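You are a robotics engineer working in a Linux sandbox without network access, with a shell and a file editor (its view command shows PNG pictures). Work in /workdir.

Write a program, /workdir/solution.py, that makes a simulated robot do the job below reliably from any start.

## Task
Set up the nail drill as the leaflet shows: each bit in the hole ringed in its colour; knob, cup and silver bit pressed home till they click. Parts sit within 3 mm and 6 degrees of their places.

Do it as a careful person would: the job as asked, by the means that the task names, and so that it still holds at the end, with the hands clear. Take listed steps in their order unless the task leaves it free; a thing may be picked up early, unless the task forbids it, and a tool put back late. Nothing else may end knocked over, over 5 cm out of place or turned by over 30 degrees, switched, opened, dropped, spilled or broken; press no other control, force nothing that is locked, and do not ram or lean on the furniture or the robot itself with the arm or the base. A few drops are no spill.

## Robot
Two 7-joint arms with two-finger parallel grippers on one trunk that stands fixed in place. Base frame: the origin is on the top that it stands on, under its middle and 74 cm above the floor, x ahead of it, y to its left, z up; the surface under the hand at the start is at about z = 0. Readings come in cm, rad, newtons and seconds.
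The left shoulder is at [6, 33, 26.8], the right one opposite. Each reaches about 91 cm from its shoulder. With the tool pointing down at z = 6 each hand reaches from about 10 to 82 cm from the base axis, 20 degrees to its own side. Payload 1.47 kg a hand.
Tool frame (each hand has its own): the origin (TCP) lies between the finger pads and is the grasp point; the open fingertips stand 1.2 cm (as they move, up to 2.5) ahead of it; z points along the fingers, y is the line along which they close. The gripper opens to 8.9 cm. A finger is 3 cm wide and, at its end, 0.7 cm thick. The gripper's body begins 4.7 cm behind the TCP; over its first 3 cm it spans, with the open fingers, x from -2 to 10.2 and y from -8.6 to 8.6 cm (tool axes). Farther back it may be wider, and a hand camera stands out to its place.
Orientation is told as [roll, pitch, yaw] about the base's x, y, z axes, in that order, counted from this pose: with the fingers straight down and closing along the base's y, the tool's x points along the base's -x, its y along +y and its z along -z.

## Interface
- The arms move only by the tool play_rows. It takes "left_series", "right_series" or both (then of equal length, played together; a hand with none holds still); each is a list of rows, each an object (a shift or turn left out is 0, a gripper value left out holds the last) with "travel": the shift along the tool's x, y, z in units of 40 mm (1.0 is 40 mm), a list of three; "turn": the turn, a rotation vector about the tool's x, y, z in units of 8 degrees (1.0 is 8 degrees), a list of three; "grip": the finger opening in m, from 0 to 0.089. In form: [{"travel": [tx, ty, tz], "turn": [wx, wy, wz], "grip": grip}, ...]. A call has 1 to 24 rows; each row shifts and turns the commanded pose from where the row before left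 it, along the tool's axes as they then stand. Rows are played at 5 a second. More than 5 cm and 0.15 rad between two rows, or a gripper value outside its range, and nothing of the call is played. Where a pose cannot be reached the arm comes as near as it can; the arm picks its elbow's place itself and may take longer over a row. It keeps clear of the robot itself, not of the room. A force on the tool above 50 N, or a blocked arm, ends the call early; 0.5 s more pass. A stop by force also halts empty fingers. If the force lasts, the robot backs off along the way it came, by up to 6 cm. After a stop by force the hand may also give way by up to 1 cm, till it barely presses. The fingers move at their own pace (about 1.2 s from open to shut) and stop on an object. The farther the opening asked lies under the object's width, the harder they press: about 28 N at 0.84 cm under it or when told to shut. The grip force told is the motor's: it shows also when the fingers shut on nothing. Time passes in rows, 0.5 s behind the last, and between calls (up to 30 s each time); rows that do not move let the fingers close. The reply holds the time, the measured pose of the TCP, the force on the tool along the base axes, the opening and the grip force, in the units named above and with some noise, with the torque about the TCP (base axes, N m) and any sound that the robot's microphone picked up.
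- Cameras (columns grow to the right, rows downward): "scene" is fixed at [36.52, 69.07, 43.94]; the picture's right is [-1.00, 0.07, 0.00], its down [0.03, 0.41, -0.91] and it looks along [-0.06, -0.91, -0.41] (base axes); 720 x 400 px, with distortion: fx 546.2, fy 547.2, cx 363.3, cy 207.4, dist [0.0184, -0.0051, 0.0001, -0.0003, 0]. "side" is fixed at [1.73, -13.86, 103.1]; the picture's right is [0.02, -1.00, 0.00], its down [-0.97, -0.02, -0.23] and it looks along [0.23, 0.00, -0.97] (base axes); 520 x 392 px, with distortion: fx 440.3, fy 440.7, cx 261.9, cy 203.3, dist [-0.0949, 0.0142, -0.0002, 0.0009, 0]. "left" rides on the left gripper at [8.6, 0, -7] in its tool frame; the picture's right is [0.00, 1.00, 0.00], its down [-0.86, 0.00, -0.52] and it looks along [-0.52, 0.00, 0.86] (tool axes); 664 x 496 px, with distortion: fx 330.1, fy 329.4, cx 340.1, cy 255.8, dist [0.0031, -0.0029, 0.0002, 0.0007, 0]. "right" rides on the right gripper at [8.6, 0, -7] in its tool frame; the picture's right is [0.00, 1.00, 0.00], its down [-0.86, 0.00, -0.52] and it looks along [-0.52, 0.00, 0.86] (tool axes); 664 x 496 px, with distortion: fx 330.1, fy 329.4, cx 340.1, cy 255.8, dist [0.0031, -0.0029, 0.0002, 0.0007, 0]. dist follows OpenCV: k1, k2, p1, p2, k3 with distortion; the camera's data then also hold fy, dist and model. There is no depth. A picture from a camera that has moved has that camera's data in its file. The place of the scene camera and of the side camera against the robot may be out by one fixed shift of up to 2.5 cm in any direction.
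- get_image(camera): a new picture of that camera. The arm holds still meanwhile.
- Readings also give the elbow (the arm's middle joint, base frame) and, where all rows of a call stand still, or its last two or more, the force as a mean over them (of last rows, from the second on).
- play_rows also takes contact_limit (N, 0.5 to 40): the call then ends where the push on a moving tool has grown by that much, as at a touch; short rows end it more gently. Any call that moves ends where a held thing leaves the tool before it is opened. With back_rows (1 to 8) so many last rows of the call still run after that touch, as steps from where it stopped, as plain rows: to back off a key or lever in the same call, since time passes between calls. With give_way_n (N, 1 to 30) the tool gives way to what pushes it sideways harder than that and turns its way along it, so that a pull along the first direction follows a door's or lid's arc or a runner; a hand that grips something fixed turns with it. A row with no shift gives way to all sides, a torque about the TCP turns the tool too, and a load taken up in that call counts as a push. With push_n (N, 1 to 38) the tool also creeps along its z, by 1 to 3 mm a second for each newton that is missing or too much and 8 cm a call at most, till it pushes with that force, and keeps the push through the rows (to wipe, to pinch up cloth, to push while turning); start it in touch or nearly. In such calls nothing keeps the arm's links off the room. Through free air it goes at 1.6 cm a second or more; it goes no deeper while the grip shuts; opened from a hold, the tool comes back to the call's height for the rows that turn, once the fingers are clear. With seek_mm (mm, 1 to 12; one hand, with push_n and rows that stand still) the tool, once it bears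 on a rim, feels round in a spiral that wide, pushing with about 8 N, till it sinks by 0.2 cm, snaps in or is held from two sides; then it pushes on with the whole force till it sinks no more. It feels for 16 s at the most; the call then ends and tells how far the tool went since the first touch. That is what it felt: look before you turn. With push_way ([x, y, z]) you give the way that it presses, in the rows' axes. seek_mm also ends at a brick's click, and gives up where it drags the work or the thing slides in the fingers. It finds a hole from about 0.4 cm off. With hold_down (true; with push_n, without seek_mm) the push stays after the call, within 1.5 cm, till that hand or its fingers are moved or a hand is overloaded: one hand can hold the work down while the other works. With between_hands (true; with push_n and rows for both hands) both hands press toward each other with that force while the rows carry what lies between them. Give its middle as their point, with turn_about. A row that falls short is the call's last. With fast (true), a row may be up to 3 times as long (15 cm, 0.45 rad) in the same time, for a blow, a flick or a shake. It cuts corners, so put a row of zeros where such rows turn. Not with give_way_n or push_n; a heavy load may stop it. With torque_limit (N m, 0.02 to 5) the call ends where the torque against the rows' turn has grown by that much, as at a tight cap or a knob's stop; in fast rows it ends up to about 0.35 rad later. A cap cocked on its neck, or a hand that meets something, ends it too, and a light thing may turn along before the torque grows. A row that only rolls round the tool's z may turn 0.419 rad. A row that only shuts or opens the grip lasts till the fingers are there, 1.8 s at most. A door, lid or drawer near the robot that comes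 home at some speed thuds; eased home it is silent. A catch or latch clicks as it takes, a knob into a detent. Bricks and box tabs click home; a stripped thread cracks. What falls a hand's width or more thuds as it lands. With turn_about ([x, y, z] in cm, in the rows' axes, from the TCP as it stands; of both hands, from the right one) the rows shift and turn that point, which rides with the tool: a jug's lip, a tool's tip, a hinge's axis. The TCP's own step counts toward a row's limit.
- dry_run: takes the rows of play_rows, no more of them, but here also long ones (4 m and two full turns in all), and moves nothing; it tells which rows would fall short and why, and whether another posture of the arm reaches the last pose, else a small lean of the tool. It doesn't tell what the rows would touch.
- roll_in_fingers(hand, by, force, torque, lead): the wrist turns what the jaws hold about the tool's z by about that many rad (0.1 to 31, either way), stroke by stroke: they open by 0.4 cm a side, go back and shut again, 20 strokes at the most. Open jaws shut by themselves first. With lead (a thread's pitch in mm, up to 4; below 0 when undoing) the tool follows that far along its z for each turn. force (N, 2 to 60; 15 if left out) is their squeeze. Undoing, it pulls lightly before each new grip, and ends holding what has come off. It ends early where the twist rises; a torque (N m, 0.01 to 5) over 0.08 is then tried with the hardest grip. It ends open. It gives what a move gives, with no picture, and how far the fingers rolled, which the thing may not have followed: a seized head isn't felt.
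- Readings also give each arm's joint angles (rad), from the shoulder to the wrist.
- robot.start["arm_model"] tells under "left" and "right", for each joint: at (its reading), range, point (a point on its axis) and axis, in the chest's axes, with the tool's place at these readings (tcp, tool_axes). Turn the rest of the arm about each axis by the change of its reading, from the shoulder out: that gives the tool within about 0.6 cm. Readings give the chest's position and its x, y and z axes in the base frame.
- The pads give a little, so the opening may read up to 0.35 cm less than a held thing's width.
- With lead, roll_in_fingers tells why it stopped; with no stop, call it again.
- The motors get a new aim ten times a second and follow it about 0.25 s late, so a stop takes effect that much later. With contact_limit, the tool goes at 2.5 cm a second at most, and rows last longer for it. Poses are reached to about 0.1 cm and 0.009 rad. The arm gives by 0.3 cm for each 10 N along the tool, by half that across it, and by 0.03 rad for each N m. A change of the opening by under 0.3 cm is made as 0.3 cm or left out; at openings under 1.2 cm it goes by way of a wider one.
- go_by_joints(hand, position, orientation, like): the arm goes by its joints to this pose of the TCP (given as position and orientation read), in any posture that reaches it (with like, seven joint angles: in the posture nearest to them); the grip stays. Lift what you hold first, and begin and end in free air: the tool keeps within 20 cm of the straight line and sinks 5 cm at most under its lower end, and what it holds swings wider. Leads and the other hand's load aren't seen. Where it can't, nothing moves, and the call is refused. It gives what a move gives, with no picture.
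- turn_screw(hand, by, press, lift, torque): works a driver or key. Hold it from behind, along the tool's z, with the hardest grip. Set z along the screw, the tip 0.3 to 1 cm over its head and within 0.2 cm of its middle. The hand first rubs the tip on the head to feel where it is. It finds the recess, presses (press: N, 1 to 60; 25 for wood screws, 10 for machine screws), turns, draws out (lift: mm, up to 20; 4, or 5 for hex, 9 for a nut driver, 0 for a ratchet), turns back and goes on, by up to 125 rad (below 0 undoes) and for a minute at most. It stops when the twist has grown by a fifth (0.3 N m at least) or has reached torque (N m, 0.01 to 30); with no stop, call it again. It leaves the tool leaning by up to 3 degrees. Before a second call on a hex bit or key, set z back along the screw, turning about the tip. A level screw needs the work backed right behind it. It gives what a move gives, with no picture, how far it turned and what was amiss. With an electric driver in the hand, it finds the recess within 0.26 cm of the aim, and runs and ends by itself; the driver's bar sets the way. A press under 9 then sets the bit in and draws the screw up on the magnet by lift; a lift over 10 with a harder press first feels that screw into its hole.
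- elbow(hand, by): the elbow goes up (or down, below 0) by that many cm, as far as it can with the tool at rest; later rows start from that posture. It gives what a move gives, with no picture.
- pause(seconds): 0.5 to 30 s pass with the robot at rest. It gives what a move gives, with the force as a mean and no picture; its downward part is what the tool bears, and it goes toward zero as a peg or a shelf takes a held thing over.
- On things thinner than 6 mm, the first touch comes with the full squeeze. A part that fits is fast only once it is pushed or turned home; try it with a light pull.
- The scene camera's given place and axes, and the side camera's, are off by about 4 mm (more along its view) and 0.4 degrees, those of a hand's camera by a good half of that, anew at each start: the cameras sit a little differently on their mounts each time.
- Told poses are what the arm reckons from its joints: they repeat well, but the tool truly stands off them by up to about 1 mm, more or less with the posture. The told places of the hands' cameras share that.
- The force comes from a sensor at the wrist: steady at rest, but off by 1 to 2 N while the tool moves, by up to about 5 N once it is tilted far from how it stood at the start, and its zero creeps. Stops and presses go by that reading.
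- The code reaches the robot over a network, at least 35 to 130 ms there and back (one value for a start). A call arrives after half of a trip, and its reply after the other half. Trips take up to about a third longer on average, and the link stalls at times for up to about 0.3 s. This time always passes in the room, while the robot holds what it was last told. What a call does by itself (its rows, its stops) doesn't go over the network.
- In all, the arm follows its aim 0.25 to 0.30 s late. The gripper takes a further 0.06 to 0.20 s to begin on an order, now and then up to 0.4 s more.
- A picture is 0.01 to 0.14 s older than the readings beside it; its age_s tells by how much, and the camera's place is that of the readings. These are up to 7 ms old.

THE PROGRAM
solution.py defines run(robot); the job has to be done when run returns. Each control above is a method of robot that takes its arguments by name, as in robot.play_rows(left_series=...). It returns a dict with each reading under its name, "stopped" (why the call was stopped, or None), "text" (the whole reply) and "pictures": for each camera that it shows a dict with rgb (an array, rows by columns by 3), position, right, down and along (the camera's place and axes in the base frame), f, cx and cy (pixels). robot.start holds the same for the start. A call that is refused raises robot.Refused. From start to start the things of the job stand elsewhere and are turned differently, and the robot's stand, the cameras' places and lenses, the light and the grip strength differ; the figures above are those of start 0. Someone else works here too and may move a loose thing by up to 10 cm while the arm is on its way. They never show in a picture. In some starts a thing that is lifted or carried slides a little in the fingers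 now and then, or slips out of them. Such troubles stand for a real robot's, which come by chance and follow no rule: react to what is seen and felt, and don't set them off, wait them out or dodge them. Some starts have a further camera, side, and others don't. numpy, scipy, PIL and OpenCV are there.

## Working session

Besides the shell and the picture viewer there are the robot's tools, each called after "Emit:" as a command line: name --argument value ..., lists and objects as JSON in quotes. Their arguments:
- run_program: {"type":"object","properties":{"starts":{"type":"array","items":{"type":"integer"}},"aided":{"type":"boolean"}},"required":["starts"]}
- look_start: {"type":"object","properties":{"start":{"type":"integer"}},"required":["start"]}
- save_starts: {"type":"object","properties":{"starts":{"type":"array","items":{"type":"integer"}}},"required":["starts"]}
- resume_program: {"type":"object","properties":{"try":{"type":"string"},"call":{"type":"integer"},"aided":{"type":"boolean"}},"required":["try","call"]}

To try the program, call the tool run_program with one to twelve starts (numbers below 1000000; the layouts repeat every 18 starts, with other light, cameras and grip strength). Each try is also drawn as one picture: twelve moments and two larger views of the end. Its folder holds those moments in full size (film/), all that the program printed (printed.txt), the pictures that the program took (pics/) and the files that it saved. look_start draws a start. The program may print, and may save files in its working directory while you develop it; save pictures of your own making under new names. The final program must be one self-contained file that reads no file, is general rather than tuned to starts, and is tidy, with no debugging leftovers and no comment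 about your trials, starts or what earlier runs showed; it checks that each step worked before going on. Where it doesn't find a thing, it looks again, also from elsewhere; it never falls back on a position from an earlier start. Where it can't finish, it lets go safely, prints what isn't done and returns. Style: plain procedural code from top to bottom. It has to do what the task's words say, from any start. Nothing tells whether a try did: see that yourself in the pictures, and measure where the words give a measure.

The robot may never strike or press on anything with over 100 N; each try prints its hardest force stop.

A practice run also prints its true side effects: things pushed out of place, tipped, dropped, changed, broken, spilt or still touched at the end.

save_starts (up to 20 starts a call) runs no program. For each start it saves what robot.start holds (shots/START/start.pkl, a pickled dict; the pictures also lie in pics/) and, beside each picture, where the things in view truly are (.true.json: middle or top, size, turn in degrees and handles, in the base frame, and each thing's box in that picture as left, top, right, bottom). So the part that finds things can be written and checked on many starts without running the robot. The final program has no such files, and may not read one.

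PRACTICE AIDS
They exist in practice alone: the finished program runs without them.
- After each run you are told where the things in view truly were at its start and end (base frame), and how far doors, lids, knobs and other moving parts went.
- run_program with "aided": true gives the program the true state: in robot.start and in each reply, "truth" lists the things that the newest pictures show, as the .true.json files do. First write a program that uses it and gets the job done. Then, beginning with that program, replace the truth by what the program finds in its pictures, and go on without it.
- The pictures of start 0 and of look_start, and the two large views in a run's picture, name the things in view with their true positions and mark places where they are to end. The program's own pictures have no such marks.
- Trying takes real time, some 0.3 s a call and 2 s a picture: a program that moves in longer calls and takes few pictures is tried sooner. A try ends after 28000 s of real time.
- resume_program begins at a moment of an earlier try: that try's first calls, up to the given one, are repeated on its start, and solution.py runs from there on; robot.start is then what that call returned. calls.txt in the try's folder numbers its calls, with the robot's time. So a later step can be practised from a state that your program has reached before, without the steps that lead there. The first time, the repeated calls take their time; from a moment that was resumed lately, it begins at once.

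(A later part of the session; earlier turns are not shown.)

View /workdir/v/a.png

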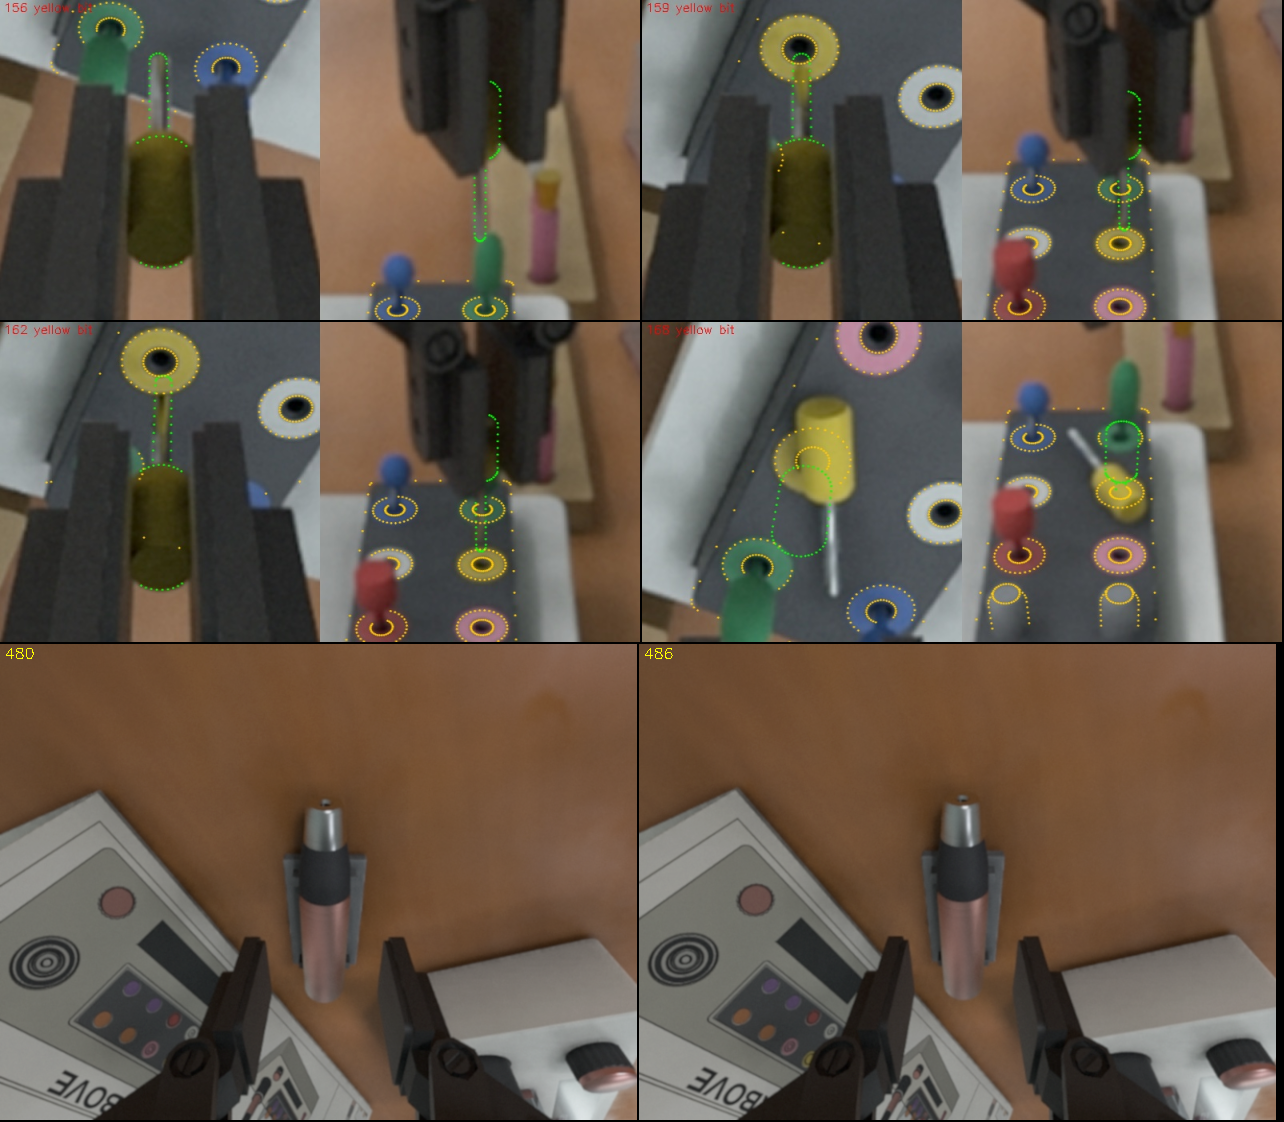

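```bash
cd /workdir && ls dev && wc -l dev/p*.py && cat dev/p1_kin.py dev/p2_models.py
```

```text
ba.py
base.py
build.sh
cache_24.pkl
cache_25.pkl
cache_26.pkl
cache_27.pkl
cache_28.pkl
cache_29.pkl
cache_31.pkl
e1.py
e2.py
e3.py
e4.py
e5.py
ed.py
env.py
fake.py
ks.py
lg.sh
log.py
mont.py
p1_kin.py
p2_models.py
p3_plan.py
p4_cam.py
p5_fit.py
p6_find.py
p7_survey.py
p8_work.py
p9_job.py
rect.py
res.sh
t1.py
t10.py
t11.py
t12.py
t13.py
t14.py
t15.py
t16.py
t17.py
t18.py
t2.py
t3.py
t4.py
t5.py
t6.py
t7.py
t8.py
t9.py
t_ik.py
vw.py
x1.py
  185 dev/p1_kin.py
  167 dev/p2_models.py
  286 dev/p3_plan.py
  103 dev/p4_cam.py
  117 dev/p5_fit.py
  270 dev/p6_find.py
  198 dev/p7_survey.py
  138 dev/p8_work.py
  312 dev/p9_job.py
 1776 total
"""Sets up the nail drill station as its leaflet shows. Lengths are in cm, angles in rad."""
import cv2
import numpy as np
from scipy import ndimage
from scipy.spatial.transform import Rotation

HANDS = ("left", "right")
SIDE = {"left": 1, "right": -1}
X, Y, Z = np.eye(3)
TOOL_DOWN = np.diag([-1.0, 1.0, -1.0])
OPEN = 8.9
W = {}


# ---------------------------------------------------------------- geometry

def unit(v):
    return v / np.linalg.norm(v, axis=-1, keepdims=True)


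def rot(vector):
    return Rotation.from_rotvec(vector).as_matrix()


def frame(place=(0, 0, 0), turn=(0, 0, 0)):
    """A pose from a place and a rotation vector or matrix."""
    pose = np.eye(4)
    pose[:3, :3] = rot(turn) if np.ndim(turn) == 1 else turn
    pose[:3, 3] = place
    return pose


def axis_frame(place, axis):
    """A pose whose z is the axis and whose y is level."""
    z = unit(np.asarray(axis, float))
    y = unit(np.cross(Z, z)) if abs(z[2]) < 0.999 else unit(np.cross(z, X))
    return frame(place, np.column_stack([np.cross(y, z), y, z]))


def inv(pose):
    return np.linalg.inv(pose)


def apply(pose, points):
    return np.asarray(points, float) @ np.swapaxes(pose[..., :3, :3], -1, -2) + (
        pose[:3, 3] if pose.ndim == 2 else pose[:, None, :3, 3])


def shifted(pose, shift):
    pose = pose.copy()
    pose[..., :3, 3] += shift
    return pose


def turn_between(a, b):
    return Rotation.from_matrix(b[..., :3, :3] @ np.swapaxes(a[..., :3, :3], -1, -2)).as_rotvec()


def between(a, b, share):
    return frame(a[:3, 3] + share * (b[:3, 3] - a[:3, 3]), rot(share * turn_between(a, b)) @ a[:3, :3])


def yaw_of(pose):
    return np.arctan2(pose[1, 0], pose[0, 0])


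def wrap(angle):
    return (angle + np.pi) % (2 * np.pi) - np.pi


# ---------------------------------------------------------------- the arms

# Balls that cover the upright right arm: link, place from the shoulder, radius.
ARM_BALLS = np.array([
    (1, 0, 0, -7, 5), (1, 0, 0, 0, 5), (1, 0, 4, 0, 5),
    (2, 0, 8, 0, 5), (2, 0, 8, 7, 5), (2, 0, 8, 13, 5), (2, 0, 4, 13, 5), (2, 0, 0, 14, 5),
    (3, 0, 0, 19, 4.8), (3, 2, 0, 24, 4.8), (3, 5.2, 0, 29.3, 5), (3, 5.2, -3, 29.3, 5),
    (4, 5.2, -7, 29.3, 4.8), (4, 1.5, -7, 34, 4.8), (4, -2.5, -6, 39, 4.8), (4, -2.5, -1, 40, 4.8),
    (4, -2.5, 0, 45, 4.6), (5, -2.5, 0, 50, 4.4), (5, -2.5, -4, 54, 3.8), (5, -2.5, -6.5, 59, 3.6),
    (5, -2.5, -6, 63.5, 4.2), (6, -2.5, 0, 63.5, 4.6), (6, -6.5, 0, 63.5, 4.6), (6, -10.1, 0, 61, 4.4),
    (6, -10.1, 0, 65, 4.4), (6, -10.1, 0, 69, 4.4)])
# Balls that cover the gripper's body and its camera, in the tool frame.
BODY_BALLS = np.array(
    [(0, 0, -16, 4.4), (0, 1.6, -12, 4), (0, -1.6, -12, 4)]
    + [(0, y, -8, 3.2) for y in (-2.7, 0, 2.7)] + [(0, y, -6.2, 1.9) for y in (-3.6, 0, 3.6)]
    + [(-4.4, y, z, 1.9) for y in (-1, 1) for z in (-9, -12)]
    + [(8.6, 0, -7, 2.0), (9.6, 0, -8.6, 2.0), (6.5, 0, -9.5, 1.1), (4.6, 0, -10.7, 1.1)])


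def fingertip(width):
    """How far the fingertips stand ahead of the TCP at an opening."""
    return np.sqrt(30.25 - (width / 2 - 0.9) ** 2) - 2.98


def finger_poses(width):
    """The two fingers in the tool frame: the origin at the pad's tip, y along the finger and z outward."""
    return [frame((0.07, side * width / 2, fingertip(width) - 0.12), np.column_stack([-side * X, Z, side * Y]))
            for side in (-1, 1)]


def hand_balls(width):
    """Balls that cover the hand at an opening, in the tool frame; the fingers come last."""
    tip, y = fingertip(width), width / 2
    finger = [(x, y + 0.33, tip - z, 0.33) for x in (-1.25, -0.62, 0, 0.62, 1.25) for z in (0.33, 1.0, 1.8, 2.7, 3.6)]
    finger += [(x, y + 0.85, tip - z, 0.5) for x in (-0.4, 0.4) for z in (1.3, 2.2, 3.2)]
    finger += [(x, y + 1.2, tip - 4.8, 0.9) for x in (-0.7, 0.7)]
    finger += [(0, y + 2.8, tip - 6.0, 1.2), (0, 5.0 + 0.42 * width * (1 - width / 33), tip - 7.4, 1.3)]
    finger = np.array(finger)
    return np.vstack([BODY_BALLS, finger, finger * (1, -1, 1, 1)])


def link_poses(hand, q):
    """How each link stands against the upright arm, for many postures at once."""
    arm = W["arm"][hand]
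    q = np.atleast_2d(q)
    step = np.tile(np.eye(4), (len(q), 7, 1, 1))
    step[..., :3, :3] += np.sin(q)[..., None, None] * arm["k"] + (1 - np.cos(q))[..., None, None] * arm["kk"]
    step[..., :3, 3] = arm["point"] - (step[..., :3, :3] @ arm["point"][..., None])[..., 0]
    for i in range(1, 7):
        step[:, i] = step[:, i - 1] @ step[:, i]
    return step


def read_arms(start):
    """Turns the told arm model back to the upright posture."""
    W["arm"] = {}
    for hand in HANDS:
        told = start["arm_model"][hand]
        axis, point = unit(np.array(told["axis"])), np.array(told["point"]) + start["chest position"]
        tool = frame(np.add(told["tcp"], start["chest position"]),
                     Rotation.from_matrix(np.transpose(told["tool_axes"])).as_matrix())
        for i in range(7):
            back = frame(point[i]) @ frame(turn=-told["at"][i] * axis[i]) @ frame(-point[i])
            axis[i + 1:], point[i + 1:] = axis[i + 1:] @ back[:3, :3].T, apply(back, point[i + 1:])
            tool = back @ tool
        k = np.array([np.cross(np.eye(3), a) for a in axis])
        W["arm"][hand] = dict(axis=axis, point=point, tool=tool, k=k, kk=k @ k, range=np.array(told["range"]).T)


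def tool_poses(hand, q):
    return link_poses(hand, q)[:, 6] @ W["arm"][hand]["tool"]


def arm_balls(hand, links):
    arm = W["arm"][hand]
    centres = np.c_[ARM_BALLS[:, 1:4] * (1, arm["axis"][0, 2], 1) + arm["point"][0], np.ones(len(ARM_BALLS))]
    return (links[:, ARM_BALLS[:, 0].astype(int) - 1] @ centres[..., None])[..., :3, 0]


def solve(hand, goals, q, rounds):
    """Damped least squares from postures q to tool poses; tells which of them arrived."""
    arm = W["arm"][hand]
    low, high = arm["range"] + [[0.06], [-0.06]]
    for step in range(rounds + 1):
        links = link_poses(hand, q)
        tool = links[:, 6] @ arm["tool"]
        miss = np.c_[goals[..., :3, 3] - tool[:, :3, 3], 20 * turn_between(tool, goals)]
        if step == rounds:
            return q, np.abs(miss).max(1) < 0.1
        axes = (links[..., :3, :3] @ arm["axis"][..., None])[..., 0]
        points = (links[..., :3, :3] @ arm["point"][..., None])[..., 0] + links[..., :3, 3]
        effect = np.concatenate([np.cross(axes, tool[:, None, :3, 3] - points), 20 * axes], 2)
        effect *= np.clip(np.minimum(q - low, high - q) / 0.3, 0.3, 1)[..., None]
        change = (effect @ np.linalg.solve(effect.transpose(0, 2, 1) @ effect + 2 * np.eye(6), miss[..., None]))[..., 0]
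        change *= np.clip(np.minimum(q - low, high - q) / 0.3, 0.3, 1)
        q = np.clip(q + change / np.maximum(1, np.abs(change).max(1, keepdims=True) / 0.6), low, high)


def first_guesses(hand, goals):
    """For each tool pose, postures with the elbow upright or leaning and the wrist either way round."""
    arm = W["arm"][hand]
    wrist = goals[:, :3, 3] - 25 * goals[:, :3, 2] - arm["point"][0]
    heading = np.arctan2(wrist[:, 1], wrist[:, 0]) * arm["axis"][0, 2]
    stretch = np.clip(np.linalg.norm(wrist, axis=1) / 64, 0.2, 0.98)
    bend = 2 * np.arccos(stretch) + 0.3
    lift = np.pi / 2 - np.arcsin(unit(wrist)[:, 2]) - np.arccos(stretch)
    guesses = []
    for lean, flip in ((0, 0), (0.8, 0), (-0.8, 0), (0, 1.7), (0, -1.7), (0.8, -1.7), (-0.8, 1.7)):
        q = np.zeros((len(goals), 7))
        q[:, 0], q[:, 1], q[:, 2], q[:, 3], q[:, 4] = heading - lean, lift, lean, bend, flip
        q[:, 5] = np.pi - bend - lift
        rest = turn_between(tool_poses(hand, q), goals)
        q[:, 6] = np.sum(rest * goals[:, :3, 2], 1) * arm["axis"][6, 2]
        guesses.append(np.clip(q, *(arm["range"] + [[0.2], [-0.2]])))
    return np.stack(guesses, 1)


# ---------------------------------------------------------------- the things

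# A thing is made of pieces. A piece is a profile of (radius, height, colour of the band that ends there),
# swept round a rectangular core; it stands as it does in the finished set-up, with its foot at the origin.

def piece(profile, core=(0, 0), at=(0, 0, 0), turn=(0, 0, 0), solid=True):
    return dict(profile=profile, core=np.array(core, float), place=frame(at, turn), solid=solid)


def box(length, width, height, rounding, colour, top=None, **where):
    core = (length / 2 - rounding, width / 2 - rounding)
    profile = [(-min(core), 0, ""), (rounding, 0, colour), (rounding, height, colour), (-min(core), height, top or colour)]
    return piece(profile, core, **where)


def mark(at, bands, core=(0, 0)):
    """Flat bands on a top: the radius at which each begins and its colour."""
    ends = [radius for radius, _ in bands[1:]] + [-min(core)]
    profile = [(bands[0][0] + 0.1, 0, ""), (bands[0][0], 0, "")]
    return piece(profile + [(end, 0, colour) for end, (_, colour) in zip(ends, bands)], core, at, solid=False)


def turned(colour, *outline):
    """A solid of revolution from radii and heights."""
    return piece([(0, outline[0][1], "")] + [(r, z, colour) for r, z in outline] + [(0, outline[-1][1], colour)])


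def bit(colour, *head):
    return [turned("steel", (0.09, 0), (0.15, 0.08), (0.15, head[0][1])), turned(colour, *head)]


BASE_TOP, BLOCK_TOP = 5.0, 2.0
RECESS, SHAFT, WELL, BRUSH_HOLE = (-3.8, 2.0), (8.55, -3.9), (8.55, 2.4), (-10.0, -4.0)
HOLES = [(x, y) for y in (1.5, -1.5) for x in (-5.8, -2.9, 0.0)]
PEGS = [(x, y) for y in (1.5, -1.5) for x in (2.9, 5.8)]
RACK_SLOTS, RACK_TOP, RACK_DEPTH = [-11.2 + 3.2 * i for i in range(8)], 2.0, 1.4
LEAN = np.radians(32)

SHAPES = {
    "finger": [box(2.92, 3.6, 0.2, 0.27, "dark", at=(0, -1.9, 0)), box(3.15, 3.8, 0.49, 0.33, "dark", at=(0, -1.9, 0.2)),
               box(1.55, 4.5, 0.69, 0.55, "dark", at=(0, -3.04, 0.69))],
    "base": [box(25, 13, BASE_TOP, 0.65, "shade", "white"),
             mark((-0.8, -3.9, BASE_TOP), [(0.01, "dark")], (5.48, 1.48)),
             mark((*RECESS, BASE_TOP), [(0.1, "shade")], (7.48, 2.48)),
             mark((*WELL, BASE_TOP), [(1.85, "shade")]), mark((*BRUSH_HOLE, BASE_TOP), [(0.65, "dark")]),
             piece([(0.3, 0, ""), (0.3, 1.0, ""), (0, 1.0, "")], at=(*SHAFT, BASE_TOP))],
    "leaflet": [box(42, 31, 0.4, 0.05, "print", at=(0, 8.3, 13.1), turn=X * (np.pi / 2 - LEAN)),
                box(42, 10, 7, 0.05, "", at=(0, 9.5, 0)), box(42, 5, 16, 0.05, "", at=(0, 13.5, 0)),
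                box(42, 19, 1, 0.05, "", at=(0, 10, 0))],
    "rack": [box(26, 4.4, RACK_TOP, 0.3, "wood")],
    "rest": [box(8, 4, 0.5, 0.1, "grey")]
            + [box(0.6, 3, 1.3, 0.05, "", at=(x, 0, 0)) for x in (-3.2, 3.2)],
    "block": [box(15, 5, BLOCK_TOP, 0.3, "slate")]
             + [mark((x, y, BLOCK_TOP), [(0.755, "ring"), (0.333, "hole")]) for x, y in HOLES]
             + [piece([(0.51, 0, ""), (0.51, 1.08, "slate"), (0.36, 1.4, "slate"), (0, 1.4, "grey")], at=(x, y, BLOCK_TOP))
                for x, y in PEGS],
    "hood": [box(15.7, 5.7, 5.5, 0.1, "clear")],
    "green bit": bit("green", (0.4, 2.7), (0.5, 2.85), (0.5, 3.7), (0.42, 4.15), (0.27, 4.5), (0.08, 4.7)),
    "yellow bit": bit("yellow", (0.42, 2.7), (0.5, 2.8), (0.5, 4.3), (0.42, 4.4)),
    "pink bit": bit("pink", (0.3, 2.7), (0.45, 2.9), (0.45, 3.15), (0.2, 4.3)),
    "white bit": bit("shade", (0.2, 2.6), (0.36, 2.9), (0.4, 3.3), (0.31, 3.8), (0.05, 4.4)),
    "blue bit": bit("blue", *[(0.55 * np.sin(a), 3.15 - 0.55 * np.cos(a)) for a in np.linspace(0.28, 3.0, 10)]),
    "red bit": bit("red", (0.55, 2.6), (0.6, 2.65), (0.6, 3.65), (0.55, 3.7)),
    "silver bit": bit("steel", (0.3, 2.7), (0.35, 2.8), (0.35, 4.0), (0.28, 4.1)),
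    "brush": [turned("pink", (0.5, 0), (0.6, 0.15), (0.6, 4.6), (0.5, 4.7)), turned("brass", (0.42, 4.7), (0.55, 6.2))],
    "purple sleeve": [turned("purple", (0.65, 0), (0.65, 1.8), (0.57, 1.9))],
    "orange sleeve": [turned("orange", (0.65, 0), (0.65, 1.8), (0.57, 1.9))],
    "knob": [piece([(0, 0, ""), (1.38, 0, "knurl"), (1.38, 1.3, "knurl"), (1.35, 1.5, "rose"), (1.2, 1.65, "rose"),
                    (0, 1.7, "rose")])],
    "cup": [piece([(0, 0, ""), (1.78, 0, "dark"), (1.8, 0.45, "rim"), (1.8, 4.4, "dark"), (1.35, 4.4, "dark"),
                   (0, 4.4, "hole")])],
    "handpiece": [turned("rose", (1.1, 0), (1.2, 0.12), (1.2, 7.8)),
                  piece([(1.2, 7.8, ""), (1.05, 9.0, "dark"), (0.8, 10.3, "dark"), (0.72, 10.3, "dark"),
                         (0.5, 12, "steel"), (0, 12, "steel")])],
}

# The colour by which each thing is looked for.
KEYS = {"base": "white", "leaflet": "print", "rack": "wood", "rest": "grey", "block": "slate", "hood": "clear",
        "white bit": "shade", "silver bit": "steel", "brush": "pink", "knob": "rose", "cup": "dark", "handpiece": "rose"}
KEYS.update({name: name.split()[0] for name in SHAPES if name not in KEYS})
# The ways in which each thing can rest: its tilt in degrees, and its height over the top.
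RESTS = {name: [(0, 0)] for name in SHAPES}
RESTS.update({name: [(84, 0)] for name in SHAPES if name.endswith("bit")})
RESTS.update({"red bit": [(90, 0), (81, 0)], "blue bit": [(82.5, 0)], "brush": [(90, 0)], "cup": [(90, 0), (0, 0)],
              "handpiece": [(90, 0.6), (90, 0)], "purple sleeve": [(0, 0), (90, 0)], "orange sleeve": [(0, 0), (90, 0)]})
BENEATH = {"handpiece": ("rest",)}
# How far a thing on a level top may be off its first estimate: three shifts and three turns.
ON_TOP = (1, 1, 0.02, 0, 0, 0.3)
IN_HOLE = (0.2, 0.2, 0.03, 0.06, 0.06, 0)
RACKED = ["green bit", "yellow bit", "pink bit", "brush", "red bit", "blue bit", "white bit", "silver bit"]


def outline(core, radius, step):
    """Points round a rounded rectangle: their share of the core and their outward direction."""
    share, outward = [], []
    corners = np.array([(1, 1), (-1, 1), (-1, -1), (1, -1), (1, 1)])
    arc = 8 if radius > 0.45 else 4 if radius > 0.12 else 1
    for k in range(4):
        angles = np.pi / 2 * (k + np.arange(arc + 1) / arc)
        straight = int(np.ceil(2 * core[k % 2] / step))
        share += [corners[k]] * arc + list(np.linspace(corners[k], corners[k + 1], straight, endpoint=False))
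        outward += [(np.cos(a), np.sin(a)) for a in list(angles[:-1]) + [angles[-1]] * straight]
    return np.array(share, float), np.array(outward)


def mesh(part):
    """The faces of a piece and those of its edges that can show in a picture."""
    core, profile = part["core"], part["profile"]
    radius = max(r for r, _, _ in profile)
    step = np.clip((core.max() + radius) / 7, 0.22, 2.0)
    rings, colours = [profile[0][:2]], []
    for (r0, z0, _), (r1, z1, colour) in zip(profile, profile[1:]):
        count = int(np.hypot(r1 - r0, z1 - z0) / step + 0.999)
        rings += list(np.linspace((r0, z0), (r1, z1), count + 1)[1:])
        colours += [colour] * count
    r, z = np.array(rings).T[..., None, None]
    share, outward = outline(core, radius, step)
    flat = share * np.maximum(core + np.minimum(r, 0), 0) + outward * np.maximum(r, 0)
    corner = apply(part["place"], np.concatenate([flat, z + 0 * flat[..., :1]], -1))
    after = np.roll(corner, -1, 1)
    centre = (corner[1:] + corner[:-1] + after[1:] + after[:-1]) / 4
    area = np.linalg.norm(np.cross(after[1:] - corner[:-1], corner[1:] - after[:-1]), axis=-1) / 2
    side = unit(outward + np.roll(outward, -1, 0)) * np.diff(z, axis=0)
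    normal = unit(np.concatenate([side, -np.diff(r, axis=0) + 0 * side[..., :1]], -1)) @ part["place"][:3, :3].T
    colour = np.broadcast_to(np.array(colours)[:, None], area.shape)
    face = np.arange(area.size).reshape(area.shape)
    start = np.vstack([corner[1:-1].reshape(-1, 3), after[:-1].reshape(-1, 3)])
    end = np.vstack([after[1:-1].reshape(-1, 3), after[1:].reshape(-1, 3)])
    one, two = np.r_[face[:-1].ravel(), face.ravel()], np.r_[face[1:].ravel(), np.roll(face, -1, 1).ravel()]
    centre, normal, colour = centre.reshape(-1, 3), normal.reshape(-1, 3), colour.ravel()
    bend = np.sum(normal[one] * normal[two], 1)
    drawn = (colour[one] != "") | (colour[two] != "")
    sharp = (colour[one] != colour[two]) | (bend < 0.6)
    keep = drawn & (sharp | (bend < 0.9999)) & (np.linalg.norm(end - start, axis=1) > 0.01)
    return dict(centre=centre, normal=normal, colour=colour, area=area.ravel(), edge=(start + end)[keep] / 2,
                along=(end - start)[keep], one=normal[one[keep]], two=normal[two[keep]], sharp=sharp[keep],
                outer=np.full(keep.sum(), part["solid"]))


def kind(name):
    return name.rstrip(" 12")


def model(name):
    """The pieces of a thing joined, with the boxes that hold them and a few points on its skin."""
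    models = W.setdefault("models", {})
    if kind(name) not in models:
        parts = SHAPES[kind(name)]
        meshes = [mesh(part) for part in parts]
        joined = {key: np.concatenate([one[key] for one in meshes]) for key in meshes[0]}
        joined["bulk"], owners = [], []
        for part in parts:
            radii, heights = np.array([band[:2] for band in part["profile"]]).T
            owners.append(len(joined["bulk"]) if part["solid"] else 0)
            if part["solid"]:
                size = (*(2 * (part["core"] + radii.max())), np.ptp(heights))
                joined["bulk"].append((part["place"] @ frame(Z * heights.min()), size, radii.max()))
        joined["slabs"] = [slab(*bulk) for bulk in joined["bulk"]]
        joined["edge owner"] = np.repeat(owners, [len(one["edge"]) for one in meshes])
        joined["face owner"] = np.repeat(owners, [len(one["centre"]) for one in meshes])
        joined["skin"] = joined["edge"][np.linspace(0, len(joined["edge"]) - 1, 80).astype(int)]
        joined["middle"] = (joined["centre"].min(0) + joined["centre"].max(0)) / 2
        joined["reach"] = np.linalg.norm(joined["edge"] - joined["middle"], axis=1).max()
        models[kind(name)] = joined
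    return models[kind(name)]
```

```bash
cd /workdir && cat dev/p3_plan.py dev/p4_cam.py
```

```text
# ---------------------------------------------------------------- what is in the way

def slab(pose, size, rounding=0.0):
    """A box with rounded upright edges that stands on the pose's origin."""
    half = np.array(size, float) / 2
    return np.r_[inv(pose @ frame(half * Z))[:3].ravel(), half, rounding]


def post(foot, head, radius):
    axis = np.subtract(head, foot)
    return slab(axis_frame(foot, axis), (2 * radius, 2 * radius, np.linalg.norm(axis)), radius)


TRUNK = [post((-0.7, 0, 0), (-0.7, 0, 5.2), 5.4), post((-0.7, 0, 5), (-0.7, 0, 7), 4.2),
         slab(frame((-2.2, 0, 6.8)), (19.6, 5.6, 3.8), 0.5), post((-0.5, 0, 9), (-17, 0, 70), 2.2),
         post((-6.2, 0, 30), (-17, 0, 70), 5),
         slab(frame((-15, 0, 64)), (20, 26, 22), 3)]
TRUNK += [part for y in (-33, 33) for part in (
    post((6, y, 0), (6, y, 1.4), 6.5), post((6, y, 0), (6, y, 17), 4.8), slab(frame((-1, y, 0)), (6, 6, 8)))]


def gaps(points, slabs):
    """The distance from each point to the nearest slab."""
    slabs = np.array(slabs, np.float32)
    flat = points.reshape(-1, 3).astype(np.float32)
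    x, y, z = (np.abs(flat @ slabs[:, 4 * i:4 * i + 3].T + slabs[:, 4 * i + 3]) - slabs[:, 12 + i] for i in range(3))
    x, y = x + slabs[:, 15], y + slabs[:, 15]
    side = np.sqrt(np.maximum(x, 0) ** 2 + np.maximum(y, 0) ** 2) + np.minimum(np.maximum(x, y), 0) - slabs[:, 15]
    gap = np.sqrt(np.maximum(side, 0) ** 2 + np.maximum(z, 0) ** 2) + np.minimum(np.maximum(side, z), 0)
    return gap.min(1).reshape(points.shape[:-1])


def obstacles(skip=()):
    """The trunk, the wall and the things that are known, as slabs."""
    slabs = TRUNK + W["walls"]
    for name, pose in list(W["at"].items()) + [(name, W["tool"][hand] @ grip) for hand, (name, grip) in W["held"].items()]:
        if name not in skip:
            slabs += slabs_of(name, pose)
    return slabs


def hand_slabs(tool, width):
    """A hand with its fingers and its camera, as slabs."""
    slabs = [slab(tool @ frame((0, 0, -21)), (7, 12, 16.4), 3), slab(tool @ frame((-4.4, 0, -14)), (3.8, 6, 7), 1),
             slab(tool @ frame((9, 0, -10.8)), (5, 4, 5.8), 1), slab(tool @ frame((5, 0, -11.7)), (5, 2.2, 3.2), 1)]
    for finger in finger_poses(width):
        joints = apply(tool @ finger, [(0, -4.2, 0.9), (0, -6, 2.8), (0, -7.6, 5 - 0.08 * width - 0.013 * width ** 2)])
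        slabs += slabs_of("finger", tool @ finger) + [post(joints[0], joints[1], 1.4), post(joints[1], joints[2], 1.5)]
    return slabs


def occluders(skip=()):
    """What can hide a thing from a camera."""
    return TRUNK + [one for name, pose in W["at"].items() if name not in skip + ("hood",) for one in slabs_of(name, pose)]


def other_hand(hand):
    return HANDS[1 - HANDS.index(hand)]


def robot_balls(hand, q):
    """Centres and radii of the balls that cover an arm with its open hand."""
    links = link_poses(hand, q)
    balls = np.vstack([BODY_BALLS, [(0, y, z, 2.6) for y in (-5.5, 5.5) for z in (-4.5, -0.5)]])
    centres = np.concatenate([arm_balls(hand, links), apply(links[:, 6] @ W["arm"][hand]["tool"], balls[:, :3])], 1)
    return centres, np.r_[ARM_BALLS[:, 4], balls[:, 3]]


def ball_gaps(centres, radii, others, other_radii):
    apart = np.sum(centres ** 2, -1)[..., None] + np.sum(others ** 2, -1)[..., None, :]
    apart -= 2 * centres @ np.swapaxes(others, -1, -2)
    return (np.sqrt(np.maximum(apart, 0)) - radii[:, None] - other_radii).min((-1, -2))


def arm_room(hand, q, slabs, other=None):
    """The least gap of the arm's links to things, to the other arm and to its own hand."""
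    centres, radii = robot_balls(hand, q)
    link = np.r_[ARM_BALLS[:, 0], np.full(len(radii) - len(ARM_BALLS), 7)]
    moving, near, far = (link > 2) & (link < 7), link < 4, link > 5
    room = (np.minimum(gaps(centres[:, moving], slabs), centres[:, moving, 2]) - radii[moving]).min(1)
    room = np.minimum(room, ball_gaps(centres[:, far], radii[far], centres[:, near], radii[near]))
    others, other_radii = robot_balls(other_hand(hand), W["q"][other_hand(hand)] if other is None else other)
    return np.minimum(room, ball_gaps(centres, radii, others.reshape(-1, 3), np.tile(other_radii, len(others))) - 2)


def hand_gaps(tools, width, slabs):
    """The least gaps of the gripper's body and of the fingers at many tool poses."""
    balls = hand_balls(width)
    slabs = np.array(slabs)
    near = [gaps(tools[:, :3, 3], [one]).min() < 24 for one in slabs]
    centres = apply(tools, balls[:, :3])
    gap = np.minimum(gaps(centres, slabs[near]) if any(near) else 9, centres[..., 2] + 0.15) - balls[:, 3]
    return gap[:, :len(BODY_BALLS)].min(1), gap[:, len(BODY_BALLS):].min(1)


def free_room(hand, q, slabs):
    """The least gap of the arm, the hand and its load."""
    tools = tool_poses(hand, q)
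    room = np.minimum(arm_room(hand, q, slabs) - 1, np.minimum(*hand_gaps(tools, W["width"][hand], slabs)))
    if W["held"].get(hand):
        name, grip = W["held"][hand]
        points = apply(tools @ grip, model(name)["skin"])
        room = np.minimum(room, np.minimum(gaps(points, slabs), points[..., 2]).min(1) - 0.5)
    return room


# ---------------------------------------------------------------- planning

def hand_costs(paths, width, slabs):
    """How cramped the hand is along each path of tool poses; infinite where it does not fit."""
    ends = paths[:, -2:]
    nearly = shifted(ends[:, 1], 1.5 * unit(ends[:, 0, :3, 3] - ends[:, 1, :3, 3] + 1e-9))
    halfway = shifted(ends[:, 1], (ends[:, 0, :3, 3] - ends[:, 1, :3, 3]) / 2)
    tools = np.concatenate([paths, nearly[:, None], halfway[:, None]], 1)
    body, fingers = (gap.reshape(len(paths), -1) for gap in hand_gaps(tools.reshape(-1, 4, 4), width, slabs))
    start = np.minimum(body[:, 0], fingers[:, 0])
    body, fingers = body.min(1), fingers.min(1)
    cost = np.clip(1 - body / 2.5, 0, 1) ** 2 * 3 + np.clip(1 - fingers / 0.5, 0, 1) ** 2 * 3
    return np.where((body > 0.4) & (fingers > 0.05) & (start > 1.2), cost + np.clip(3 - start, 0, 3) / 2, np.inf)


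def postures(hand, paths, slabs, other=None):
    """For each path of tool poses, the cost of the best posture that follows it, and that posture at its start."""
    low, high = W["arm"][hand]["range"]
    guesses = first_guesses(hand, paths[:, -1])
    guesses = np.concatenate([guesses, np.tile(W["q"][hand], (len(paths), 1, 1))], 1)
    count = guesses.shape[1]
    q, index = guesses.reshape(-1, 7), np.arange(len(paths) * count)
    cost = np.zeros(len(q))
    for step in range(paths.shape[1]):
        before = q
        q, arrived = solve(hand, paths[index // count, -1 - step], q, 7 if step else 16)
        arrived &= (np.abs(q - before).max(1) < 0.9) | (step == 0)
        q, index, cost = q[arrived], index[arrived], cost[arrived]
        if not len(q):
            break
        room = arm_room(hand, q, slabs, other)
        strain = np.sum(np.clip(1 - np.minimum(q - low, high - q) / 0.4, 0, 1) ** 2, 1) * 3
        strain += np.clip(1 - room / 5, 0, 1) ** 2 * 4 + 0.25 * np.abs(q[:, 2]) + 0.15 * np.abs(q[:, 4])
        strain += np.clip(0.95 - q[:, 3], 0, 1) * 3 + np.clip(0.35 - np.abs(q[:, 5]), 0, 1) * 4
        fits = (room > 1.0) & (q[:, 3] > 0.5)
        q, index, cost = q[fits], index[fits], np.maximum(cost, strain)[fits]
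        if not len(q):
            break
    costs, found = np.full(len(paths) * count, np.inf), np.zeros((len(paths) * count, 7))
    costs[index], found[index] = cost + 0.06 * np.linalg.norm(q - W["q"][hand], axis=1), q
    best = costs.reshape(-1, count).argmin(1) + count * np.arange(len(paths))
    return costs[best], found[best]


def sweep(a, b):
    return np.linspace(a, b, 2 + int(np.abs(b - a).sum() / 0.07))


def route(hand, goal):
    """Postures that lead to the goal through free air, or None; a tree of free moves grows from either end."""
    start, slabs, dice = W["q"][hand], obstacles(W["held"].get(hand, ())[:1]), W["dice"]
    ends = np.array([start, goal])
    end_room = free_room(hand, ends, slabs) - 0.3
    refused = np.reshape(W["refused"][hand], (-1, 7))
    berth = np.minimum(0.6, 0.9 * np.linalg.norm(ends[:, None] - refused, axis=2).min(0))

    def advance(a, b):
        steps = sweep(a, b)
        for first in range(0, len(steps), 30):
            q = steps[first:first + 30]
            need = np.minimum(2.5, (end_room + 4 * np.linalg.norm(q[:, None] - ends, axis=2)).min(1))
            shunned = (np.linalg.norm(q[:, None] - refused, axis=2) < berth).any(1)
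            tight = np.flatnonzero((free_room(hand, q, slabs) < need) | shunned)
            if len(tight):
                return steps[int(0.7 * max(0, first + tight[0] - 1))], False
        return b, True

    def grow(tree, aim):
        way = min(tree, key=lambda way: np.linalg.norm((way[-1] - aim) * (1, 1, 0.8, 1, 0.5, 0.6, 0.3)))
        q, arrived = advance(way[-1], aim)
        if arrived or np.abs(q - way[-1]).max() > 0.04:
            tree.append(way + [q])
        return arrived

    trees = [[start]], [[goal]]
    lifts = np.array([[7 * Z, -7 * tool[:3, 2], 16 * Z] for tool in tool_poses(hand, ends)]).transpose(1, 0, 2).reshape(-1, 3)
    aims = solve(hand, shifted(tool_poses(hand, np.tile(ends, (3, 1))), lifts), np.tile(ends, (3, 1)), 8)[0]
    spread = start + dice.random((400, 1)) * (goal - start) - 0.3 * np.eye(7)[1]
    spread += dice.normal(0, np.linspace(0.2, 1, 400)[:, None], (400, 7))
    spread = np.clip(spread, *(W["arm"][hand]["range"] + [[0.15], [-0.15]]))
    aims = np.vstack([ends, aims, spread[(free_room(hand, spread, slabs) > 5) & (spread[:, 3] > 0.6)][:150]])
    for count, aim in enumerate(aims):
        one, other = trees[count % 2], trees[1 - count % 2]
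        grow(one, aim)
        if grow(other, one[-1][-1]):
            way, short = trees[0][-1] + trees[1][-1][-2::-1], [0]
            while short[-1] < len(way) - 1:
                skips = (i for i in range(len(way) - 1, short[-1] + 1, -1) if advance(way[short[-1]], way[i])[1])
                short.append(next(skips, short[-1] + 1))
            return [way[i] for i in short[1:]]
    return None


# ---------------------------------------------------------------- moving

class Trouble(Exception):
    """A step did not work; its text says why."""


def note(reply):
    """Takes over the readings of a reply."""
    for hand in HANDS:
        turn = Rotation.from_euler("xyz", reply[hand + "_orientation"]).as_matrix() @ TOOL_DOWN
        W["tool"][hand] = frame(reply[hand + "_position"], turn)
        W["q"][hand] = np.array(reply[hand + "_joint angles"])
        W["width"][hand] = float(np.clip(reply[hand + "_width"], 0, OPEN))
        W["force"][hand] = np.array(reply[hand + "_contact_force"])
    return reply


def rows_between(a, b, step):
    count = int(np.ceil(max(np.linalg.norm(b[:3, 3] - a[:3, 3]) / step,
                            np.linalg.norm(turn_between(a, b)) / min(0.13, step / 12), 1)))
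    rows = []
    for i in range(count):
        change = inv(between(a, b, i / count)) @ between(a, b, (i + 1) / count)
        rows.append({"travel": (change[:3, 3] / 4).tolist(),
                     "turn": (turn_between(np.eye(4), change) / np.radians(8)).tolist()})
    return rows


def play(hand, rows, **options):
    """Plays rows until they end or something stops them."""
    for first in range(0, len(rows), 24):
        reply = note(W["robot"].play_rows(**{hand + "_series": rows[first:first + 24]}, **options))
        if reply["stopped"]:
            break
    return reply


def move(hand, *legs, width=None, **options):
    """Straight moves; each leg is a tool pose and the length of its rows."""
    rows, pose = [], W["tool"][hand]
    for goal, step in legs:
        rows += rows_between(pose, goal, step)
        pose = goal
    if width is not None:
        rows[0]["grip"] = float(width) / 100
    return play(hand, rows, **options)


def set_width(hand, width):
    return play(hand, [{"grip": float(np.clip(width, 0, OPEN)) / 100}])


def swing(hand, goal, halvings=3):
    """One move by joints, halved where the tool would stray from its straight line or the arm refuses it."""
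    q = sweep(W["q"][hand], goal)
    tools = tool_poses(hand, q)
    places = tools[:, :3, 3]
    stray = np.linalg.norm(places - np.linspace(places[0], places[-1], len(q)), axis=1).max()
    if not halvings or stray < 15 and places[:, 2].min() > min(places[0, 2], places[-1, 2]) - 3:
        angles = Rotation.from_matrix(tools[-1, :3, :3] @ TOOL_DOWN).as_euler("xyz")
        try:
            reply = note(W["robot"].go_by_joints(hand=hand, position=places[-1].tolist(), orientation=angles.tolist(),
                                                 like=goal.tolist()))
            if reply["stopped"]:
                raise Trouble(f"the {hand} arm was stopped on its way: {reply['stopped']}")
            return True
        except W["robot"].Refused:
            if not halvings:
                W["refused"][hand].append(goal)
                return False
    return swing(hand, q[len(q) // 2], halvings - 1) and swing(hand, goal, halvings - 1)


def travel(hand, goal):
    """Brings an arm through free air to a posture."""
    there = np.abs(tool_poses(hand, goal)[0] - W["tool"][hand])
    if np.abs(goal - W["q"][hand]).max() < 0.15 and there[:3, 3].max() < 0.25 and there[:3, :3].max() < 0.02:
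        return
    for _ in range(4):
        way = route(hand, goal)
        if way is None:
            break
        if all(swing(hand, q) for q in way):
            return
    raise Trouble(f"the {hand} arm has no free way")


# ---------------------------------------------------------------- pictures

def told_camera(picture):
    axes = np.column_stack([picture["right"], picture["down"], picture["along"]])
    return frame(picture["position"], Rotation.from_matrix(axes).as_matrix())


def finger_mask(view, grow):
    """The pixels that the fingers of the camera's own hand cover."""
    mask = np.zeros(view["rgb"].shape[:2], np.uint8)
    shape = model("finger")
    knuckle = [(x, y, z) for x in (-1.5, 1.5) for y, z in ((-4.1, 0.3), (-4.1, 1.7), (-7, 0.2), (-7, 4.4), (-5.6, 3.2))]
    for pose in finger_poses(view["width"]):
        for points in [shape["edge"][shape["edge owner"] == i] for i in range(3)] + [knuckle]:
            pixels = project(view, apply(view["tool"] @ pose, points))
            cv2.fillConvexPoly(mask, cv2.convexHull(np.round(pixels * 8).astype(np.int32)), 1, shift=3)
    mask[440:] = 1
    return cv2.dilate(mask, np.ones((2 * grow + 1, 2 * grow + 1), np.uint8)) > 0


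def prepare(view):
    """Adds a smoothed picture of even brightness, and the pixels that are free of the fingers."""
    smooth = cv2.GaussianBlur(view["rgb"].astype(np.float32), (0, 0), 0.7)
    view["smooth"] = smooth * np.float32(150 / np.percentile(smooth[::4, ::4].max(2), 65))
    free = ~finger_mask(view, 3)
    free[:4], free[-4:], free[:, :4], free[:, -4:] = False, False, False, False
    view["free"] = free.astype(np.float32)
    return view


def look(hand):
    """A new picture of a hand's camera, with all that is needed to measure in it."""
    picture = W["robot"].get_image(camera=hand)["pictures"][hand]
    tool = told_camera(picture) @ inv(W["told mount"][hand])
    other = other_hand(hand)
    return prepare({"hand": hand, "rgb": np.asarray(picture["rgb"]), "tool": tool, "camera": tool @ W["mount"][hand],
                    "focal": np.array([picture["f"], picture.get("fy", picture["f"])]),
                    "centre": np.array([picture["cx"], picture["cy"]]), "dist": picture.get("dist", np.zeros(5)),
                    "width": W["width"][hand], "q": dict(W["q"]),
                    "other hand": hand_slabs(W["tool"][other], W["width"][other])})


def project(view, points):
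    """Pixels of points given in the base frame."""
    local = (points - view["camera"][:3, 3]) @ view["camera"][:3, :3]
    x, y = (np.clip(local[..., i] / np.maximum(local[..., 2], 0.01), -3, 3) for i in range(2))
    k1, k2, p1, p2 = view["dist"][:4]
    r2 = np.minimum(x * x + y * y, 2.5)
    gain = 1 + k1 * r2 + k2 * r2 * r2 + 2 * p1 * y + 2 * p2 * x
    return np.stack([x * gain + p2 * r2, y * gain + p1 * r2], -1) * view["focal"] + view["centre"]


def on_level(view, pixels, height):
    """Where the rays of pixels meet a level plane."""
    flat = (pixels - view["centre"]) / view["focal"]
    rays = np.concatenate([flat, np.ones(flat.shape[:-1] + (1,))], -1) @ view["camera"][:3, :3].T
    eye = view["camera"][:3, 3]
    return eye + rays * ((height - eye[2]) / np.minimum(rays[..., 2], -0.05))[..., None]


def viewpoints(hand, eye, target, count=12):
    """Tool poses that put the camera at the eye, looking at the target, with the picture turned every way."""
    camera = axis_frame(eye, np.subtract(target, eye))
    mount = frame(turn=-0.17 * X) @ inv(W["mount"][hand])
    return np.array([camera @ frame(turn=Z * 2 * np.pi * i / count) @ mount for i in range(count)])


def stand_at(hand, tools, extra=0.0, reserved=()):
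    """Brings the tool to the handiest of several poses in free air; tells whether one was in reach."""
    slabs = obstacles() + list(reserved)
    wrists = apply(tools, [-25 * Z])[:, 0]
    fits = (np.minimum(*hand_gaps(tools, W["width"][hand], slabs)) > 3) & (gaps(wrists, slabs) > 5)
    fits &= np.linalg.norm(wrists - W["arm"][hand]["point"][0], axis=1) < 70
    extra = np.where(fits, extra, np.inf)
    waiting = np.argsort(extra)[:fits.sum()]
    cost, q = np.full(len(tools), np.inf), np.zeros((len(tools), 7))
    for _ in range(8):
        while len(waiting) and extra[waiting[0]] + 0.7 < cost.min():
            these, waiting = waiting[:60], waiting[60:]
            cost[these], q[these] = postures(hand, tools[these, None], slabs)
            cost[these] += extra[these] + np.clip(5 - arm_room(hand, q[these], slabs), 0, 5)
        best = cost.argmin()
        if not np.isfinite(cost[best]):
            break
        try:
            travel(hand, q[best])
            return True
        except Trouble as trouble:
            log("stand_at", trouble)  #DEV
            cost[np.linalg.norm(q[:, :4] - q[best, :4], axis=1) < 0.5] = np.inf
    return False


def begin(robot):
    W.update(robot=robot, tool={}, q={}, width={}, force={}, held={}, at={}, walls=[], dice=np.random.default_rng(0))
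    W.update({"table colour": {}, "in": {}, "views": [], "park": {}, "refused": {hand: [] for hand in HANDS}})
    W.update(unseen=np.ones(GROUND.shape[:2]), table=np.zeros(GROUND.shape[:2], bool))
    read_arms(robot.start)
    note(robot.start)
    W["told mount"] = {hand: inv(W["tool"][hand]) @ told_camera(robot.start["pictures"][hand]) for hand in HANDS}
    W["mount"] = dict(W["told mount"])
```

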